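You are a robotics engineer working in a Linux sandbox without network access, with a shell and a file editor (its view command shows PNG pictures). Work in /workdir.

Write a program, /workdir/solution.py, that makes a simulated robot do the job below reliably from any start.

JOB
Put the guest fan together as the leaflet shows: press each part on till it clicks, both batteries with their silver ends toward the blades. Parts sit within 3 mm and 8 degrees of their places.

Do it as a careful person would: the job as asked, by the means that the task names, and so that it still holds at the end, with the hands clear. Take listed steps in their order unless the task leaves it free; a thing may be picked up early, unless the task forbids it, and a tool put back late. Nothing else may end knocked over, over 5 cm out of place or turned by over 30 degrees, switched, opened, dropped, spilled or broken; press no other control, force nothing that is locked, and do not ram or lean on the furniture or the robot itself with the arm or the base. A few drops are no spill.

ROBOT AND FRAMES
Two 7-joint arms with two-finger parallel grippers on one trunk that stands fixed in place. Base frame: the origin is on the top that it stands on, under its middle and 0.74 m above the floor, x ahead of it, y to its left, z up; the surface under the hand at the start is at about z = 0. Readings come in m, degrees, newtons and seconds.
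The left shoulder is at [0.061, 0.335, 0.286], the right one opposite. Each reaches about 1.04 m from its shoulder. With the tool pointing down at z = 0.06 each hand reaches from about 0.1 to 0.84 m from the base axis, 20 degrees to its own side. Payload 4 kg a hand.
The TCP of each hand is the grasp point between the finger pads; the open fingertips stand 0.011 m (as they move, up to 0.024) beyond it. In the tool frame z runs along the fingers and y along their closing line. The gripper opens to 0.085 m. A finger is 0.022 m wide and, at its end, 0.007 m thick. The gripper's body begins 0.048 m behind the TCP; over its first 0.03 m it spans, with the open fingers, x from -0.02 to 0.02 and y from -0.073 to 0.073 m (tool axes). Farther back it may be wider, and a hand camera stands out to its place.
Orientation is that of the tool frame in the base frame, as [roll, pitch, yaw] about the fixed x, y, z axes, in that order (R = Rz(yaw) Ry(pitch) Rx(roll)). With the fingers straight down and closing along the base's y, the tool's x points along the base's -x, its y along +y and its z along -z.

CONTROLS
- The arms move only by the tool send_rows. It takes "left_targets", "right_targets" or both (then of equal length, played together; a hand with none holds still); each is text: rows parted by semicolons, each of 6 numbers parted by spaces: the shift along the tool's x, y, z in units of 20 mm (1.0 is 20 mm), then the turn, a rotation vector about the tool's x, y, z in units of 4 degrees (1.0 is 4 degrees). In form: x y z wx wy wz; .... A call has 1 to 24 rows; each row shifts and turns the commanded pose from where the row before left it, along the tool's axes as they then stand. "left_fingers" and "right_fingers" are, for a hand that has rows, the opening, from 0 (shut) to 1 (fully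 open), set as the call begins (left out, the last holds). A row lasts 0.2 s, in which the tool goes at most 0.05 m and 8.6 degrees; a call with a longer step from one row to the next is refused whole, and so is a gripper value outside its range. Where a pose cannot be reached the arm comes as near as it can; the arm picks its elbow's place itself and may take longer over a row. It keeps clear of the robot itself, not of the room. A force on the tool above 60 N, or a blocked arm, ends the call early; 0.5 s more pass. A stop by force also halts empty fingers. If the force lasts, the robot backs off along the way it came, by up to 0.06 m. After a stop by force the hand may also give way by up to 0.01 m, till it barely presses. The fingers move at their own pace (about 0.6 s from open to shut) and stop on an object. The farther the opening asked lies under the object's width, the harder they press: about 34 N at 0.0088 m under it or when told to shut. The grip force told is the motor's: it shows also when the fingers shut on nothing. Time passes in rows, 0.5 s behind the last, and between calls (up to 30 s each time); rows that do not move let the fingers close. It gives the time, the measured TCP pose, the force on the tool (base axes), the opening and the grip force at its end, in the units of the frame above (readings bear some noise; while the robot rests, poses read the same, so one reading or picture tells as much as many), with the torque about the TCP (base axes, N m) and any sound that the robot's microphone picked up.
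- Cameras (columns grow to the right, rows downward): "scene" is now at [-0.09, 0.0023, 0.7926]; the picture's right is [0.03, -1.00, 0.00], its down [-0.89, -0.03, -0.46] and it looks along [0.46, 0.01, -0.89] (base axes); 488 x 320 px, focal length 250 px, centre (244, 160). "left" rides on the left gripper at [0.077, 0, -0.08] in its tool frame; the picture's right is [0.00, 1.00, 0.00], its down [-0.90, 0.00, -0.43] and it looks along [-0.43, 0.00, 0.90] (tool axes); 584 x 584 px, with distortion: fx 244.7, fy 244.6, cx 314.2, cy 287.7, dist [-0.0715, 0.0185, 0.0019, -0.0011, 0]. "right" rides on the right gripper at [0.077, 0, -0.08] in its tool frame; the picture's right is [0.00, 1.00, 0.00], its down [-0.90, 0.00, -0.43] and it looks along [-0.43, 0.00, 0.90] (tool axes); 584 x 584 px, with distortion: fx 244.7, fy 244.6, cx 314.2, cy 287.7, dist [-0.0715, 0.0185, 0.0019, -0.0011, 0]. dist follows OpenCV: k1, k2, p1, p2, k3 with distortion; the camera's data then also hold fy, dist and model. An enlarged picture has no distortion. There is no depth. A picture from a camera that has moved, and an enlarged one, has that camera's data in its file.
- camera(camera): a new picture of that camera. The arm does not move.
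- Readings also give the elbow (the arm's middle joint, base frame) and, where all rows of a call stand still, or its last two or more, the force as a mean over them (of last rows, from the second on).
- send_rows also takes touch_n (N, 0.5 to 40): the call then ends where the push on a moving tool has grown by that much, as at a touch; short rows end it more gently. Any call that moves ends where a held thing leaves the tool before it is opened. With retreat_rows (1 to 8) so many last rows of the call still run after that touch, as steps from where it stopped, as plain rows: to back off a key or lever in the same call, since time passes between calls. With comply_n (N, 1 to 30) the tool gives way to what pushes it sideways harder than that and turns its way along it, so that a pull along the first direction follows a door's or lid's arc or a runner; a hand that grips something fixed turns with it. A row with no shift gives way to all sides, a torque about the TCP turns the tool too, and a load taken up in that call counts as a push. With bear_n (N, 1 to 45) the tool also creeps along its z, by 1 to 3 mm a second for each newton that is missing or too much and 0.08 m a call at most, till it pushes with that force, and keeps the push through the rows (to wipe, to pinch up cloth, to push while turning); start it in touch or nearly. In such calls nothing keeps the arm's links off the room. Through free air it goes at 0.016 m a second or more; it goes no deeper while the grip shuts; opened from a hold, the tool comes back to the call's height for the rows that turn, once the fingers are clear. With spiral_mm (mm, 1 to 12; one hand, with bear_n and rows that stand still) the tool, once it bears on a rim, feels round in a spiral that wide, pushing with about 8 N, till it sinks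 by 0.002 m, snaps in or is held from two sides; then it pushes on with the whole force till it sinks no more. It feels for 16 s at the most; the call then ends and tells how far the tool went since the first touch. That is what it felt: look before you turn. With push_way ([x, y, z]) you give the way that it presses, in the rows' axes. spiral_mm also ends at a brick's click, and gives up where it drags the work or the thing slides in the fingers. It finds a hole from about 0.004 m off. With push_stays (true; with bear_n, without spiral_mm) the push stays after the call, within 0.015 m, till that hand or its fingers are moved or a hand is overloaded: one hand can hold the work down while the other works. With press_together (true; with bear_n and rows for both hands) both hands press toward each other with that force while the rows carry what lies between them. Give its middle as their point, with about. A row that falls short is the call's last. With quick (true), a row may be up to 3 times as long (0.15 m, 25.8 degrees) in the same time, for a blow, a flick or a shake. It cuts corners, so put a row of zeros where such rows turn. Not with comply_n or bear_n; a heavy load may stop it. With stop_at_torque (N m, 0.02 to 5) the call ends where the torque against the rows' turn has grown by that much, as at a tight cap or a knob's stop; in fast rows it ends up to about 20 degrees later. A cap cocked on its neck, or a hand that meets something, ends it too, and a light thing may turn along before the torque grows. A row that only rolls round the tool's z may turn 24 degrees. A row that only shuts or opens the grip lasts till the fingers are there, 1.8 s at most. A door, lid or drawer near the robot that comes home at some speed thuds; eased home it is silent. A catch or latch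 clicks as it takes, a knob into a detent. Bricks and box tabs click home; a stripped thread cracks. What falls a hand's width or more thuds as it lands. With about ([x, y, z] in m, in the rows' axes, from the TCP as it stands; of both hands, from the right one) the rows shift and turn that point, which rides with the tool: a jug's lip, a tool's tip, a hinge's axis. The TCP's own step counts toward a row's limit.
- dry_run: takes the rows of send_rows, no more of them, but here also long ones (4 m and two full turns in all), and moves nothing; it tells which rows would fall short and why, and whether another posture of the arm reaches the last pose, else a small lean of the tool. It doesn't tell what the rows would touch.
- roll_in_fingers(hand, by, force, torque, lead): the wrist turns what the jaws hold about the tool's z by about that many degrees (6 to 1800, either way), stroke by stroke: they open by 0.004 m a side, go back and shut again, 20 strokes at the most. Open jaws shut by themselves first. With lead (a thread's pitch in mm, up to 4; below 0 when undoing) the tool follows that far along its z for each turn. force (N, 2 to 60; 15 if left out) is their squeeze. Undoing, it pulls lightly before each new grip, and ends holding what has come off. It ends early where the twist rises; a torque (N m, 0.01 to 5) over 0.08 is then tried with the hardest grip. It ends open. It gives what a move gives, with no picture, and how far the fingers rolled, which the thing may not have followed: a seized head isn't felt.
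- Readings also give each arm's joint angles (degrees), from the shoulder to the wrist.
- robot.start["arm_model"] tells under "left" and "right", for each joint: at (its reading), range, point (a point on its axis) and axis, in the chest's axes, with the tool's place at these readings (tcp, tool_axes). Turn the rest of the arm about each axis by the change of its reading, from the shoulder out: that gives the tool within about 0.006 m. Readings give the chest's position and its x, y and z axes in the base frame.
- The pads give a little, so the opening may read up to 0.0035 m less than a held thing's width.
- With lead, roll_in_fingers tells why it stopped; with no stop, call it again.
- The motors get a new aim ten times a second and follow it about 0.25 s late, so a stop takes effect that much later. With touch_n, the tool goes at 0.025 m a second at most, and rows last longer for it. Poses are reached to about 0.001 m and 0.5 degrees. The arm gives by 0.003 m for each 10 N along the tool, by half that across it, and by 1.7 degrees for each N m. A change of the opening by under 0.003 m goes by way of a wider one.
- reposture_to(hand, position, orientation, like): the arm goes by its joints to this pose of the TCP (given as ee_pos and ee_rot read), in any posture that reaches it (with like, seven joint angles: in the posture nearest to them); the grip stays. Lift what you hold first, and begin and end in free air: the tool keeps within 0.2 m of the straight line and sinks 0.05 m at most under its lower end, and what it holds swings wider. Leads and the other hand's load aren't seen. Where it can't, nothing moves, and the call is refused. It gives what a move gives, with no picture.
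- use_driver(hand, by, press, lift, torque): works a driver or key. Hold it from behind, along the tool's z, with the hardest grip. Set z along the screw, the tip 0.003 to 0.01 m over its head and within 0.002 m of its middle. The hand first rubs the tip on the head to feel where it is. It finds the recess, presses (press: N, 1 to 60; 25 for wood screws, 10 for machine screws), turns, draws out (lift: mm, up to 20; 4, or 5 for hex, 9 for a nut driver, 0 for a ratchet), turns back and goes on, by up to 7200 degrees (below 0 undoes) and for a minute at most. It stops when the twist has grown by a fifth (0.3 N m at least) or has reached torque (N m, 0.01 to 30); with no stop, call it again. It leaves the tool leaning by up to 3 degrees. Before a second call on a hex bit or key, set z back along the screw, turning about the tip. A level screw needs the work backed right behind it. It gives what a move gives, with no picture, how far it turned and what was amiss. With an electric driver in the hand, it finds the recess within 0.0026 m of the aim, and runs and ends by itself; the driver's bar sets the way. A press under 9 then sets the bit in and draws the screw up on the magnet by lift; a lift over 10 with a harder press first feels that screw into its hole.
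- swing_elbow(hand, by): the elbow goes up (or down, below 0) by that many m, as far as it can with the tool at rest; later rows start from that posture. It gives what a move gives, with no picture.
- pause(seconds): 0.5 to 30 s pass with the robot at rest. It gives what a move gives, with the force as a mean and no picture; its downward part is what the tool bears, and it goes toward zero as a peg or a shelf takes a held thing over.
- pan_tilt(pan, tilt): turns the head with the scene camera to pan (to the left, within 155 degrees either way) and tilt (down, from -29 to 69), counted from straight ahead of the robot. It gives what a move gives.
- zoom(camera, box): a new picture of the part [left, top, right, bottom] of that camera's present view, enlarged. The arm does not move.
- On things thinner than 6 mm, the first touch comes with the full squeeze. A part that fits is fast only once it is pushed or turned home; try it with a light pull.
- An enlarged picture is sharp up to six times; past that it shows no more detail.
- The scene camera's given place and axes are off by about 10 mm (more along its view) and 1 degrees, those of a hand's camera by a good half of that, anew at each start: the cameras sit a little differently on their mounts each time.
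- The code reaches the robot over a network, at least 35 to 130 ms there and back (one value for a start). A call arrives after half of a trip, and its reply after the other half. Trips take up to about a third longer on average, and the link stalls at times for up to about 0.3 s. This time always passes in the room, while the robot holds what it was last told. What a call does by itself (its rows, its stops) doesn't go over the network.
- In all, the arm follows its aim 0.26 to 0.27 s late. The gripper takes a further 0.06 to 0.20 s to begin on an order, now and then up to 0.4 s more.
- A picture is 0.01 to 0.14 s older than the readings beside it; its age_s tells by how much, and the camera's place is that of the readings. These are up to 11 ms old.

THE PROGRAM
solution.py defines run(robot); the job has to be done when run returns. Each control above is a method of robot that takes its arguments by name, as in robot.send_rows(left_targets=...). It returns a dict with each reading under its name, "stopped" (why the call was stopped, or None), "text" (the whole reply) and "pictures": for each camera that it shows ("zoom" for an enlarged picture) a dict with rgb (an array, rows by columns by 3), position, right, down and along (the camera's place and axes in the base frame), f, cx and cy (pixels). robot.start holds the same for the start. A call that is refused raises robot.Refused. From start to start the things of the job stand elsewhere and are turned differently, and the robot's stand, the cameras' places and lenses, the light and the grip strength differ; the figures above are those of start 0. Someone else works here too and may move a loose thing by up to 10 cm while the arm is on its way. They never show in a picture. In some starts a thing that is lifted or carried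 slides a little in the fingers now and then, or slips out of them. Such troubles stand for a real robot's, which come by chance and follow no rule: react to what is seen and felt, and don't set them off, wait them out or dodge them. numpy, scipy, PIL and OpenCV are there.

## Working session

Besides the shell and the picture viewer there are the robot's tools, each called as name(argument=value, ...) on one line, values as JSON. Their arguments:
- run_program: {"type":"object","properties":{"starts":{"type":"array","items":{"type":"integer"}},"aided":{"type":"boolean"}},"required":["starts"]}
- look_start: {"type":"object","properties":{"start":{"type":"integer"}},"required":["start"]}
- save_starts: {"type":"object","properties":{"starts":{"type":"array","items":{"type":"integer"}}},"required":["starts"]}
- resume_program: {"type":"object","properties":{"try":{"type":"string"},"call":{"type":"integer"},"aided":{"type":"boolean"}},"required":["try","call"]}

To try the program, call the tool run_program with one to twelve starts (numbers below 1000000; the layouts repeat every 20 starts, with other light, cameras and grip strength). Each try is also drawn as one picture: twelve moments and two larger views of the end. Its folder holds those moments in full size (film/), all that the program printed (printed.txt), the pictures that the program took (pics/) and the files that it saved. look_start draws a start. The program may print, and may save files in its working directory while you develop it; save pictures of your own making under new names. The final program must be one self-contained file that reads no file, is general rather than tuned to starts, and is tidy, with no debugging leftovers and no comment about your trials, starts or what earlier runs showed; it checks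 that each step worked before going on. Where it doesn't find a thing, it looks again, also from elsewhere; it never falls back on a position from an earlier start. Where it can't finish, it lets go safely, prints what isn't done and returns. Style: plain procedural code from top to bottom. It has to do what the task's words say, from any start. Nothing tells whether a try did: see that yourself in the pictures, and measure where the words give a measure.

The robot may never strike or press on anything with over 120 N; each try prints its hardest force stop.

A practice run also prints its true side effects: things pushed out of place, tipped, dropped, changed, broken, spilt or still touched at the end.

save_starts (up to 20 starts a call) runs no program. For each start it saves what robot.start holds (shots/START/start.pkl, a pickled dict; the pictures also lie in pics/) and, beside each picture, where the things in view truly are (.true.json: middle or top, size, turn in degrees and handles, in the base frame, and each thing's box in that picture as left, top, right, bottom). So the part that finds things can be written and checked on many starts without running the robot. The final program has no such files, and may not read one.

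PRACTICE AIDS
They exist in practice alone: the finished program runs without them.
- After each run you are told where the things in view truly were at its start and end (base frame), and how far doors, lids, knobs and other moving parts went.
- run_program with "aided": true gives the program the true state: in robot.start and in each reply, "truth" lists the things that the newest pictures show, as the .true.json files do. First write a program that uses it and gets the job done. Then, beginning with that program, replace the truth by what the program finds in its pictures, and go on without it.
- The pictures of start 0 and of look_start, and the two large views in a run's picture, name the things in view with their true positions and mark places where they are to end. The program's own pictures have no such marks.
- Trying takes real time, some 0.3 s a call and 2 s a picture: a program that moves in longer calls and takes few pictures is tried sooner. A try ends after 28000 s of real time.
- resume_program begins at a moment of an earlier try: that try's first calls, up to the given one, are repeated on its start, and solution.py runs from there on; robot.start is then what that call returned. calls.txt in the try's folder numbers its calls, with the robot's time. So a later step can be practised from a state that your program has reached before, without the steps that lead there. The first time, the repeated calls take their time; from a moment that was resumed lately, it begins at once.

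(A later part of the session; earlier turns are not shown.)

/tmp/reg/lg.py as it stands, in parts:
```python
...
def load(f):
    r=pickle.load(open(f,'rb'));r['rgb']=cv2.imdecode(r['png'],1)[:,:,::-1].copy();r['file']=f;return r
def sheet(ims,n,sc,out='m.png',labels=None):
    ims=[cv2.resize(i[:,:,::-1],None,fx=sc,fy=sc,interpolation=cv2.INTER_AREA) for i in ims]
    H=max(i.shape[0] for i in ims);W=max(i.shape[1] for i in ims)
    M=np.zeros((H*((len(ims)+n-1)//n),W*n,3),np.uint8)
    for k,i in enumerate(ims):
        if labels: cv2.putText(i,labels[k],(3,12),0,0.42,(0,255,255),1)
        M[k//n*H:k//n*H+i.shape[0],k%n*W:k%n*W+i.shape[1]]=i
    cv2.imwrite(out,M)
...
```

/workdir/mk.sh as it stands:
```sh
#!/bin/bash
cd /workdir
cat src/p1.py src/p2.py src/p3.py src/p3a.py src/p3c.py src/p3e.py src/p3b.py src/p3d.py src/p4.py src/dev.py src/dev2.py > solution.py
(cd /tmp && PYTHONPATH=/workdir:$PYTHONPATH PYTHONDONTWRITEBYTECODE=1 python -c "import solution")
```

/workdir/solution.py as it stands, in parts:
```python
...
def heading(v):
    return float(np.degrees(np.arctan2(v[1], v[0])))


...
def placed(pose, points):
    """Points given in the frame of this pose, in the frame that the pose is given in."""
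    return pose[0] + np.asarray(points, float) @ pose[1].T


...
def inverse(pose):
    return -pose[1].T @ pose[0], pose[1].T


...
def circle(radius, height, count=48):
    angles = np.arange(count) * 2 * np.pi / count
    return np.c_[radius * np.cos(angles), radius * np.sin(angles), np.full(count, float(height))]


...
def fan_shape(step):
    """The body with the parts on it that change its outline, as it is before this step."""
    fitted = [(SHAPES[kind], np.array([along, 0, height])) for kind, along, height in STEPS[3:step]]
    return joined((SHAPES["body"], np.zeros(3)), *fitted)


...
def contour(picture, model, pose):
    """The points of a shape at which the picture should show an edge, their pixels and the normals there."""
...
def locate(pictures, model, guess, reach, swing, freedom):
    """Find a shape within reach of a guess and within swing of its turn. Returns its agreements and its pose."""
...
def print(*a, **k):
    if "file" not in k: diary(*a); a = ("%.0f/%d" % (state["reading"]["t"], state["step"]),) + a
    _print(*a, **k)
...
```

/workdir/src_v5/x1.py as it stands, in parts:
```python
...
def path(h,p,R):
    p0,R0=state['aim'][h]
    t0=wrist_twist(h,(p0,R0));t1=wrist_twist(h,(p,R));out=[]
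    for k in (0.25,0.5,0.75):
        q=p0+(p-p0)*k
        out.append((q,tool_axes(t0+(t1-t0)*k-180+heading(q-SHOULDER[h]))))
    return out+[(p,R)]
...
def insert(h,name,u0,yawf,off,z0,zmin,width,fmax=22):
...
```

```bash
cd /workdir; cat lg.py | head -40; cat bst.py | head -40; ls runs/045_start200/*body* runs/045_start202/*body*
```

```text
import pickle,glob,cv2,sys,numpy as np
def load(f):
    r=pickle.load(open(f,'rb'));r['rgb']=cv2.imdecode(r['png'],1)[:,:,::-1].copy();r['file']=f;return r
def sheet(ims,n,sc,out='m.png',labels=None):
    ims=[cv2.resize(i[:,:,::-1],None,fx=sc,fy=sc,interpolation=cv2.INTER_AREA) for i in ims]
    H=max(i.shape[0] for i in ims);W=max(i.shape[1] for i in ims)
    M=np.zeros((H*((len(ims)+n-1)//n),W*n,3),np.uint8)
    for k,i in enumerate(ims):
        if labels: cv2.putText(i,labels[k],(3,12),0,0.42,(0,255,255),1)
        M[k//n*H:k//n*H+i.shape[0],k%n*W:k%n*W+i.shape[1]]=i
    cv2.imwrite(out,M)
if __name__=='__main__':
    run,t0,t1,n,sc=sys.argv[1],float(sys.argv[2]),float(sys.argv[3]),int(sys.argv[4]),float(sys.argv[5])
    R=[load(f) for f in sorted(glob.glob('runs/%s/log*.pkl'%run))];R=[r for r in R if t0<=r['t']<=t1 and r['tag']!='tile']
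    sheet([r['rgb'] for r in R],n,sc,labels=['%s %.0f'%(r['file'].split('/')[-1][3:-4],r['t']) for r in R])
import glob,re,sys,collections,numpy as np
B=collections.defaultdict(list);H=collections.defaultdict(list)
for p in sys.argv[1:]:
  for f in sorted(glob.glob('runs/%s*/diary.txt'%p)):
    for l in open(f):
        m=re.match(r'(\d+) (\d) fit body \[([\d.]+) *\].*T\[ *(\S+) +(\S+) ',l)
        if m and float(m[3])>0.5: B[int(m[2])].append((float(m[4]),float(m[5])))
        m=re.match(r'(\d+) (\d) held (.*?) ([\d.]+) \[(.*?)\] T\[(.*?)\]',l)
        if m and float(m[4])>0.4: H[m[3]].append(np.array(m[6].split(),float)-np.array(m[5].split(),float)[:3])
for k in sorted(B): a=np.array(B[k]);print('body',k,len(a),np.median(a,0).round(2),(1.48*np.median(abs(a-np.median(a,0)),0)).round(2))
for k in H: a=np.array(H[k]);print(k,len(a),np.median(a,0).round(2),(1.48*np.median(abs(a-np.median(a,0)),0)).round(2))
runs/045_start200/log020_body.pkl
runs/045_start200/log027_body.pkl
runs/045_start200/log033_body.pkl
runs/045_start200/log039_body.pkl
runs/045_start200/log045_body.pkl
runs/045_start200/log051_body.pkl
runs/045_start200/log057_body.pkl
runs/045_start200/log063_body.pkl
runs/045_start200/log069_body.pkl
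runs/045_start200/log072_body.pkl
runs/045_start200/log073_body.pkl
runs/045_start200/log074_body.pkl
runs/045_start200/log076_body.pkl
runs/045_start200/log082_body.pkl
runs/045_start200/log088_body.pkl
runs/045_start200/log094_body.pkl
runs/045_start200/log100_body.pkl
runs/045_start200/log106_body.pkl
runs/045_start200/log112_body.pkl
runs/045_start200/log118_body.pkl
runs/045_start200/log124_body.pkl
runs/045_start200/log130_body.pkl
runs/045_start200/log136_body.pkl
runs/045_start200/log142_body.pkl
runs/045_start200/log148_body.pkl
runs/045_start200/log154_body.pkl
runs/045_start202/log020_body.pkl
runs/045_start202/log023_body.pkl
runs/045_start202/log030_body.pkl
runs/045_start202/log036_body.pkl
runs/045_start202/log042_body.pkl
runs/045_start202/log048_body.pkl
runs/045_start202/log054_body.pkl
runs/045_start202/log060_body.pkl
runs/045_start202/log066_body.pkl
runs/045_start202/log072_body.pkl
runs/045_start202/log075_body.pkl
runs/045_start202/log076_body.pkl
runs/045_start202/log077_body.pkl
```

```bash
cd /workdir; ./mk.sh; cat > ovl.py <<'EOF'
import sys,os
os.chdir('/tmp'); sys.path.insert(0,'/workdir'); sys.dont_write_bytecode=True
import solution as S, lg, numpy as np, cv2
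os.chdir('/workdir')
def overlay(r,model,pose,col=(255,0,0),im=None):
    im=r['rgb'].copy() if im is None else im
    for p in S.contour(r,model,pose)[1]: cv2.circle(im,(int(round(p[0]*8)),int(round(p[1]*8))),6,col,-1,cv2.LINE_AA,3)
    return im
if __name__=='__main__':
    ims=[]
    for f in sys.argv[1:]:
        r=lg.load('runs/'+f); m=S.fan_shape(r['step'])
        a,pose=S.locate([r],m,r['body'],0.03,5,[0.002,0.002,0,0,0,1])
        print(f,r['rgb'].shape,a,(pose[0]*1e3).round(1),round(S.heading(pose[1][:,0]),2),(S.placed(S.inverse(pose),r['position'])*1e3).round())
        ims.append(overlay(r,m,pose))
    lg.sheet(ims,2,1.0)
EOF
python ovl.py 045_start200/log069_body.pkl 045_start200/log072_body.pkl 045_start202/log072_body.pkl 045_start202/log075_body.pkl; python bst.py 04
```

```text
045_start200/log069_body.pkl (584, 584, 3) [0.7705331096897374] [203.3  63.2   0. ] -12.64 [128. -90. 191.]
045_start200/log072_body.pkl (584, 584, 3) [0.7850995829380847] [202.6  62.    0. ] -12.29 [-23.  63. 220.]
045_start202/log072_body.pkl (584, 584, 3) [0.8093362519620731] [175.3 -37.7   0. ] -18.63 [116. -89. 192.]
045_start202/log075_body.pkl (584, 584, 3) [0.8117455199387859] [175. -39.   0.] -18.56 [  5. 134. 227.]
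body 0 132 [-0.1  0.3] [0.44 0.3 ]
body 1 45 [-0.1  0. ] [0.44 0.59]
body 2 42 [-0.1  0.1] [0.74 0.52]
body 3 31 [0.1 0.1] [0.44 0.89]
body 4 31 [ 0.  -0.1] [0.59 0.74]
body 5 37 [-0.2  0. ] [0.59 0.89]
body 6 65 [-0.3  0.2] [0.3 0.3]
body 7 77 [ 0.  -0.2] [0.74 0.89]
motor 141 [-0.4  0.   0. ] [0.74 0.44 0.44]
rotor 117 [ 0.2 -0.1  0.2] [0.59 0.59 0.44]
rotor cap 110 [ 0.3  -0.05  0.  ] [0.44 0.67 0.3 ]
guard 84 [-0.1  -0.1  -0.05] [0.44 0.44 0.37]
battery 190 [0.2 0.  0. ] [0.74 0.59 0.59]
cover 145 [ 0.3 -0.2  0.7] [0.89 0.44 0.74]
switch cap 81 [ 0.1 -0.1  0. ] [0.74 0.59 0.3 ]
```

View /workdir/m.png

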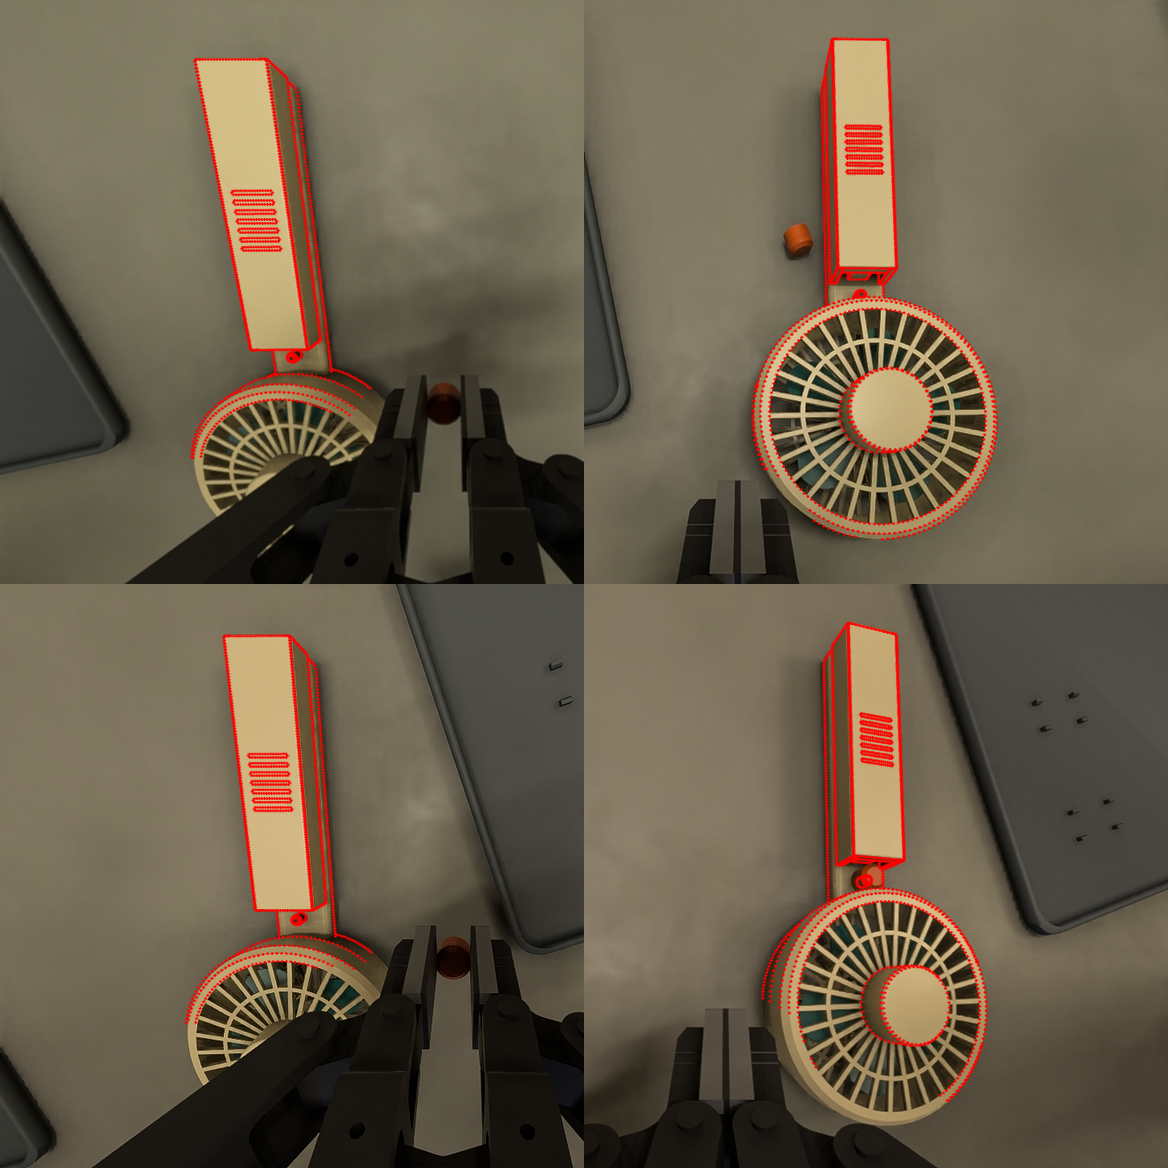

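```bash
cd /workdir; grep -n "def " src/p3a.py src/p3b.py; sed -n '/^def colour/,/^def /p' src/p3a.py | head -40; cat src/p3d.py
```

```text
src/p3a.py:5:def from_above(pictures, xs, ys):
src/p3a.py:24:def disc(radius):
src/p3a.py:28:def paint_out(picture, mask, points, margin=2):
src/p3a.py:35:def colour_masks(picture):
src/p3a.py:50:def peaks(picture, values, least, spacing, count, height):
src/p3a.py:62:def share(mask, radius):
src/p3a.py:67:def sampled(picture, values, points):
src/p3a.py:72:def best_heading(picture, mask, place, points, turns):
src/p3a.py:78:def fitted(picture, model, place, yaw, reach, turns=(0,)):
src/p3a.py:85:def trays():
src/p3a.py:89:def floor_at(place):
src/p3a.py:93:def silver_end_first(picture, pose):
src/p3a.py:101:def find_leaflet(picture):
src/p3a.py:108:def find_trays(picture, masks):
src/p3a.py:116:def find_fan(picture, masks):
src/p3a.py:126:def find_parts(picture, masks, kind):
src/p3a.py:157:def likeness(picture, masks, kind, pose):
src/p3a.py:172:def doubts(kind, pose):
src/p3a.py:177:def missing(kind):
src/p3a.py:182:def bare_table(picture, masks):
src/p3a.py:195:def new_spots(picture, masks):
src/p3a.py:204:def find_loose(picture, masks, kinds):
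src/p3a.py:224:def find_all(picture):
src/p3b.py:5:def red_crosses(picture, expected):
src/p3b.py:22:def pose_facing(hand, point, distance, spin, lean, across=0.0, up=0.0):
src/p3b.py:34:def calibrate(hand):
src/p3b.py:54:    def misses(x):
def colour_masks(picture):
    """Where the picture has the colours of the fan's parts and of the trays, judged against the table's."""
    shade = np.log(cv2.GaussianBlur(picture["rgb"].astype(np.float32), (0, 0), 0.8) + 3)
    tones = np.stack([shade[..., 0] - shade[..., 1], shade[..., 2] - shade[..., 1], shade[..., 1]], -1)
    valid = cv2.erode((picture["rgb"].max(2) > 0).astype(np.uint8), disc(3))
    sample = tones[valid > 0][::23]
    red, blue, light = np.moveaxis(tones - np.median(sample[sample[:, 2] > np.percentile(sample[:, 2], 45)], axis=0), -1, 0)
    lit = light > -1.6
    masks = dict(teal=lit & (red < -0.35), orange=lit & (red > 0.5) & (blue < -0.3), blue=(light > -2) & (blue > 0.55) & (red < -0.1),
                 beige=(blue < np.interp(light, [0.0, 0.2], [-0.1, -0.045])) & (abs(red - 0.02) < 0.075) & (light > -0.3),
                 dark=(blue > 0.06) & (light < -0.25))
    masks = {name: mask.astype(np.uint8) for name, mask in masks.items()}
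    return dict(masks, blue=cv2.morphologyEx(masks["blue"], cv2.MORPH_CLOSE, disc(3)), free=valid, light=light)


def peaks(picture, values, least, spacing, count, height):


# ---------------------------------------------------------------- surveying the table

def patch_from_above(camera, view, xs, ys):
    """A part of the table seen from above, joined from an enlarged picture for each cell of this grid."""
    cells = [block(x0 - 0.015, x1 + 0.015, y0 - 0.015, y1 + 0.015, 0, 0.01) for x0, x1 in zip(xs, xs[1:]) for y0, y1 in zip(ys, ys[1:])]
    tiles = [enlarge(camera, view, cell) for cell in cells]
    if camera in HANDS:
        tiles = [on_hand(camera, tile) for tile in tiles]
    picture = from_above(tiles, (xs[0] - 0.02, xs[-1] + 0.02), (ys[0] - 0.02, ys[-1] + 0.02))
    log("top", picture)
    return picture


def pose_over(point, distance):
    """The hand and its easiest pose for having this point before its camera."""
    choices = []
    for hand in HANDS:
        for spin in range(-90, 91, 30):
            for lean in (0, 12, 25):
                R = tool_axes(heading(point - SHOULDER[hand]) + 180 + spin, lean)
                camera = chain((np.zeros(3), R), camera_in_tool(hand))
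                pose = (point - camera[0] - distance * camera[1][:, 2], R)
                choices.append((strain(hand, pose) + abs(spin) / 60 + (25 - lean) / 25 + np.linalg.norm(point - SHOULDER[hand]), hand, pose))
    return min(choices, key=lambda choice: choice[0])[1:]


def survey():
    """Find all that lies on the table with the scene camera, and correct that by a hand's look at the fan."""
    for hand in HANDS:
        park(hand)
    call("pan_tilt", pan=0, tilt=62)
    view = call("camera", camera="scene")["pictures"]["scene"]
    find_all(patch_from_above("scene", view, np.linspace(0.04, 0.65, 4), np.linspace(-0.62, 0.62, 5)))
    from_afar = state["body"]
    if len(state["mounts"]) == len(HANDS):
        measure_body(*pose_over(placed(from_afar, [0.07, 0, 0]), 0.24))
    for hand in HANDS:
        if hand not in state["mounts"]:
            calibrate(hand)
    error = chain(state["body"], inverse(from_afar))
    for thing in state["things"]:
        thing["pose"] = chain(error, thing["pose"])
    state["hints"] = {kind: [placed(error, place) for place in places] for kind, places in state["hints"].items()}
    if state["leaflet"] is not None:
        state["leaflet"] = chain(error, state["leaflet"])
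    log_survey()


def look_over(kind, middle):
    """The places in a patch of the table at which a hand's camera sees something like this part."""
    hand, pose = pose_over(middle, 0.33)
    travel(hand, pose, opening=FULL_OPENING, rest=2)
    xs, ys = (middle[axis] + np.array([-0.19, 0, 0.19]) for axis in (0, 1))
    picture = patch_from_above(hand, hand_view(hand, measured(hand)), xs, ys)
    masks = colour_masks(picture)
    if state["leaflet"] is not None:
        paint_out(picture, masks["free"], placed(state["leaflet"], LEAFLET_CORNERS * [0.6, 1, 0.6]), 8)
    known = len(state["things"])
    find_loose(picture, masks, [kind])
    return [middle_of(kind, thing["pose"]) for thing in state["things"][known:]]


def examine(kind, place):
    """Look at a place from three sides. Returns the part of this kind that lies there, however it lies, or None."""
    point = np.r_[place[:2], 0.025]
    options = {hand: [pose_facing(hand, point, 0.2, *way) for way in ((-60, 0), (0, -10), (60, 0))] for hand in HANDS}
    hand = min(HANDS, key=lambda hand: sum(min(cost, 15) for cost, _ in options[hand]) + state["parked"][hand])
    poses, views = [pose for cost, pose in options[hand] if cost < 15], []
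    if len(poses) < 2:
        return None
    for pose in poses:
        travel(hand, pose, opening=FULL_OPENING, rest=2)
        views.append(close_up(hand, point[None], 0.055 + sum(PARTS[kind]["plan"])))
        log("fall", views[-1], kind=kind, point=point, hand=hand, things=list(state["things"]))
    agreement, pose = fallen_pose(views, kind, point, 0.05)
    log_fit("fallen " + kind, [agreement], pose)
    if agreement < (0.47 if lies_well(kind, pose) else 0.52):
        return None
    if lies_well(kind, pose):
        pose = (np.r_[pose[0][:2], floor_at(pose[0])], turn("z", heading(pose[1][:, 0])))
    same = [thing for thing in state["things"] if thing["kind"] == kind]
    if same and (not missing(kind) or min(apart(thing["pose"], pose) for thing in same) < 0.03):
        nearest = min(same, key=lambda thing: apart(thing["pose"], pose))
        state["things"] = [thing for thing in state["things"] if thing is not nearest]
    state["things"].append(dict(kind=kind, pose=pose))
    return state["things"][-1]


def search_for(kind):
    """Look closely wherever a part of this kind may be, first near where it was last. Returns it, or None."""
    last = state["last_place"]
    seen = [middle_of(kind, thing["pose"]) for thing in state["things"] if thing["kind"] == kind]
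    ranked = [(np.linalg.norm(place - last) - 0.1 - 0.3 * (not missing(kind)), place) for place in seen] + [(0.0, last)]
    ranked += [(0.1 * np.linalg.norm(place - last) - 0.08, place) for place in state["hints"]["new"]]
    on_fan = placed(state["body"], [[along, 0, 0.02] for along in (0, 0.09, 0.16)])
    ranked += [(0.5 * np.linalg.norm(place - last), place) for place in on_fan if missing(kind)]
    ranked += [(0.1 + np.linalg.norm(place - last), place) for place in state["hints"].get(kind, [])]
    places, done = [place for _, place in sorted(ranked, key=lambda entry: entry[0])], []
    patches = [np.array([x, y, 0.0]) for x in (0.2, 0.43) for y in (-0.36, 0.0, 0.36)]
    patches.sort(key=lambda patch: np.linalg.norm(patch - last))
    while places or patches and missing(kind):
        if not places:
            places = look_over(kind, patches.pop(0))
            continue
        place = places.pop(0)
        if all(np.linalg.norm((place - other)[:2]) > 0.03 for other in done):
            done.append(place)
            thing = examine(kind, place)
            if thing:
                return thing
    return None
```

```bash
cd /workdir; cat src/p3e.py
```

```text
# ---------------------------------------------------------------- finding a part that has fallen

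def tilts(angles, spacing):
    """Rotations that tip z over by these angles, towards all sides."""
    counts = [max(1, round(360 * np.sin(np.radians(angle)) / spacing)) for angle in angles]
    return [turn("z", side) @ turn("y", angle) for angle, count in zip(angles, counts) for side in np.arange(count) * 360 / count]


def attitudes(kind):
    """The ways in which a fallen part may be turned."""
    if kind == "guard":
        return tilts((0, 9, 18, 27, 36), 9)
    if kind == "rotor":
        return [R @ turn("z", spin) for R in tilts((0, 14, 28), 14) for spin in range(0, 72, 9)]
    if kind == "battery":
        return [R @ turn("y", 90) for R in tilts((0, 50, 65, 78, 90, 102, 115, 130, 180), 12)]
    if kind == "cover":
        return [turn("z", yaw) @ turn("y", pitch) @ turn("x", roll)
                for yaw in range(0, 180, 5) for pitch in (-14, 0, 14) for roll in (0, 25, -25, 90, -90, 180)]
    return tilts((0, 22, 45, 68, 90, 112, 135) + (158, 180) * (kind != "motor"), 22)


def middle_of(kind, pose):
    return placed(pose, PARTS[kind]["height"] / 2 * UP)


def lowest_of(kind, pose):
    return float(placed(pose, SHAPES[kind]["points"])[:, 2].min())


def vacant(kind, points):
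    """Which of these points lie neither inside the fan (its open head aside) nor inside a part of another kind."""
    things = [(thing["pose"], SHAPES[thing["kind"]]["planes"]) for thing in state["things"] if thing["kind"] not in ("tray", kind)]
    empty = np.ones(points.shape[:-1], bool)
    for pose, solids in things + [(state["body"], fan_shape(state["step"])["planes"][1:])]:
        local = placed(inverse(pose), points)
        for planes in solids:
            empty &= (local @ planes[:, :3].T + planes[:, 3] > -0.001).any(-1)
    return empty


def sweep(views, kind, place, reach, heights, size):
    """The best score and pose for each attitude of a part, with its middle near this place and at one of these heights."""
    model, span = SHAPES[kind], reach + 0.03 + np.linalg.norm(SHAPES[kind]["points"], axis=1).max()
    x, y = np.meshgrid(*[np.arange(-reach, reach + 1e-6, size)] * 2)
    grids = [np.stack([place[0] + x, place[1] + y, np.full_like(x, height)], -1) for height in heights]
    radius, free, tops = int(1.4 * reach / size), np.array([vacant(kind, grid) for grid in grids]), []
    for view in views:
        beyond = ray_to_plane(view, project(view, np.r_[place[:2], np.mean(heights)]), 0.0)
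        top = from_above([view], (beyond[0] - span, beyond[0] + span), (beyond[1] - span, beyond[1] + span))
        colour = colour_masks(top).get(COLOURS.get(kind), np.ones(top["rgb"].shape[:2]))
        gates = [0.3 + 0.7 * cv2.remap(share(colour, 4), project(top, grid).astype(np.float32), None, cv2.INTER_LINEAR) for grid in grids]
        top = resampled(top, np.zeros(3), size)
        maps = [cv2.blur(strength, (2, 2)) for strength in edge_maps(top, np.pad(top["tensor"], ((radius, radius), (radius, radius), (0, 0))))]
        shifts = [(project(top, grid) - project(top, np.r_[place[:2], grid[0, 0, 2]]) + radius).astype(np.float32) for grid in grids]
        tops.append((dict(top, in_front=[]), maps, gates, shifts))
    fits = []
    for R in attitudes(kind):
        foot = -PARTS[kind]["height"] / 2 * R[:, 2]
        levels = [level for level, height in enumerate(heights) if -0.005 < height + lowest_of(kind, (foot, R)) < 0.058]
        totals = np.zeros((len(heights),) + x.shape, np.float32)
        for top, maps, gates, shifts in tops:
            points, _, normals = contour(top, model, (np.r_[place[:2], np.mean(heights)] + foot, R))
            points, normals = points[::len(points) // 60 + 1], normals[::len(points) // 60 + 1]
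            for level in levels:
                pixels = np.clip(project(top, placed((np.r_[place[:2], heights[level]] + foot, R), points)), 0, min(top["rgb"].shape[:2]) - 1)
                totals[level] += gates[level] * cv2.remap(shift_scores(maps, pixels, normals, radius), shifts[level], None, cv2.INTER_LINEAR)
        totals *= free
        level, row, column = np.unravel_index(totals.argmax(), totals.shape)
        fits.append((float(totals.max()) / len(views), (grids[level][row, column] + foot, R)))
    return sorted(fits, key=lambda fit: -fit[0])


def socket_agrees(view, kind, pose):
    """Whether a cap shows a dark socket at its foot and none at its top, as far as this view can tell."""
    facing = pose[1][:, 2] @ unit(view["position"] - pose[0])
    if not kind.endswith("cap") or abs(facing) < 0.45:
        return True
    face = PARTS[kind]["height"] * (facing > 0)
    light = view["rgb"].sum(2)
    inner, outer = (np.percentile(sampled(view, light, placed(pose, circle(radius, face))), 25) for radius in (0.0025, 0.0046 + 0.0012 * (facing < 0)))
    return (inner < 0.8 * outer) == (facing < 0)


def turned_about_middle(kind, pose, R):
    return middle_of(kind, pose) - PARTS[kind]["height"] / 2 * R[:, 2], R


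def lies_flat(kind, pose):
    """Whether a part is turned so that it would stay so on a level floor."""
    tilt = tilt_of(pose)
    if kind == "cover":
        return abs(pose[1][2]).max() > 0.985
    if kind == "battery":
        return not 0.15 < abs(pose[1][2, 0]) < 0.985
    if kind in ("guard", "rotor"):
        return not 10 < tilt < 140
    return tilt < 10 or abs(tilt - 90) < 10 or tilt > 170


def can_rest(kind, pose):
    """Whether a part can stay at this pose: flat on the table or on a tray, or else leaning on another thing."""
    lowest = lowest_of(kind, pose)
    if lowest < -0.004 or lies_flat(kind, pose) and lowest < floor_at(pose[0]) + 0.006:
        return lowest >= -0.004
    others = near(obstacles(but_kind=kind), pose[0], 0.1)
    return np.linalg.norm(placed(pose, SHAPES[kind]["points"][::3])[:, None] - others, axis=2).min(initial=1.0) < 0.01


def polished(views, kind, pose):
    """A rough pose drawn onto the edges of these views, and how well it then agrees."""
    freedom = [0.002] * 3 + [8 * (kind != "battery"), 8, 4 * (kind in ("battery", "cover", "rotor"))]
    for size in (0.0005, 0.00025):
        pose, agreement = refine(views, SHAPES[kind], pose, freedom, (middle_of(kind, pose), pose[1]), size)
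    score = np.mean([a * (1 if socket_agrees(view, kind, pose) else 0.75) for a, view in zip(agreement, views)])
    return score * (1 if can_rest(kind, pose) else 0.6), pose


def squared_up(pose):
    """The axes of this pose, tipped so that the steepest of them stands upright."""
    steepest = pose[1][:, abs(pose[1][2]).argmax()]
    return Rotation.align_vectors([UP], [steepest * np.sign(steepest[2])])[0].as_matrix() @ pose[1]


def fallen_pose(views, kind, place, reach):
    """How well a part that lies anyhow near this place agrees with these views, and its pose."""
    middles = []
    for _, pose in sweep(views, kind, place, reach, np.arange(0.006, 0.07, 0.007), 0.002):
        if len(middles) < 3 and all(np.linalg.norm(middle_of(kind, pose) - other) > 0.012 for other in middles):
            middles.append(middle_of(kind, pose))
    fits = []
    for middle in middles:
        rough = [pose for _, pose in sweep(views, kind, middle, 0.01, middle[2] + np.arange(-0.006, 0.007, 0.003), 0.001)]
        rough = rough[:5] + [pose for pose in rough[5:] if lies_flat(kind, pose)][:4]
        standing = (np.r_[middle[:2], floor_at(middle)], turn("z", heading(rough[0][1][:, 0])))
        fits += [polished(views, kind, pose) for pose in rough + [search(views[0], SHAPES[kind], standing, 0.008)[1]]]
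        if max(fit[0] for fit in fits) > 0.7:
            break
    pose = max(fits, key=lambda fit: fit[0])[1]
    fits += [polished(views, kind, turned_about_middle(kind, pose, axes @ turn("y", flip))) for axes in (pose[1], squared_up(pose)) for flip in (0, 180)]
    score, pose = max(fits, key=lambda fit: fit[0])
    R = pose[1]
    if kind == "battery":
        R = turn("z", heading(R[:, 0])) @ turn("y", -np.degrees(np.arcsin(R[2, 0])))
    elif kind not in ("rotor", "cover"):
        R = turn("z", heading(R[:, 2])) @ turn("y", tilt_of(pose))
    return score * vacant(kind, middle_of(kind, pose)), turned_about_middle(kind, pose, R)
```

```bash
cd /workdir; ls src; wc -l src/p*.py; cat mk.sh; cat final.py
```

```text
aid.py
dev.py
dev2.py
p1.py
p2.py
p3.py
p3a.py
p3b.py
p3c.py
p3d.py
p3e.py
p4.py
x1.py
x10.py
x11.py
x12.py
x13.py
x14.py
x15.py
x16.py
x2.py
x3.py
x4.py
x5.py
x6.py
x7.py
x8.py
x9.py
   363 src/p1.py
    70 src/p2.py
   307 src/p3.py
   239 src/p3a.py
    66 src/p3b.py
   123 src/p3c.py
   113 src/p3d.py
   149 src/p3e.py
   574 src/p4.py
  2004 total
#!/bin/bash
cd /workdir
cat src/p1.py src/p2.py src/p3.py src/p3a.py src/p3c.py src/p3e.py src/p3b.py src/p3d.py src/p4.py src/dev.py src/dev2.py > solution.py
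(cd /tmp && PYTHONPATH=/workdir:$PYTHONPATH PYTHONDONTWRITEBYTECODE=1 python -c "import solution")
import re,subprocess,sys,os
s="".join(open('/workdir/src/%s.py'%n).read() for n in "p1 p2 p3 p3a p3c p3e p3b p3d p4".split())
s=re.sub(r'(?m)^ *(if .*: )?(note|log|log_fit|log_found|log_held|log_survey|trace)\(.*\)\n','',s)
s=re.sub(r',\n +name=\(kind, yaw, lean, shift, width\)\)',')',s)
s=re.sub(r',\n +name=\(kind, "tipped".*\)\)\n',')\n',s)
assert not re.search(r'[^.\w](note|log_\w+|trace|diary)\(|[^.]\blog\(|"name"|name=',s), re.search(r'[^.\w](note|log_\w+|trace|diary)\(|[^.]\blog\(|"name"|name=',s)
open('/workdir/solution.py','w').write(s)
subprocess.run([sys.executable,'-c','import solution'],cwd='/tmp',env=dict(os.environ,PYTHONPATH='/workdir:'+os.environ.get('PYTHONPATH',''),PYTHONDONTWRITEBYTECODE='1'),check=True)
print(len(s.splitlines()),'lines')
```

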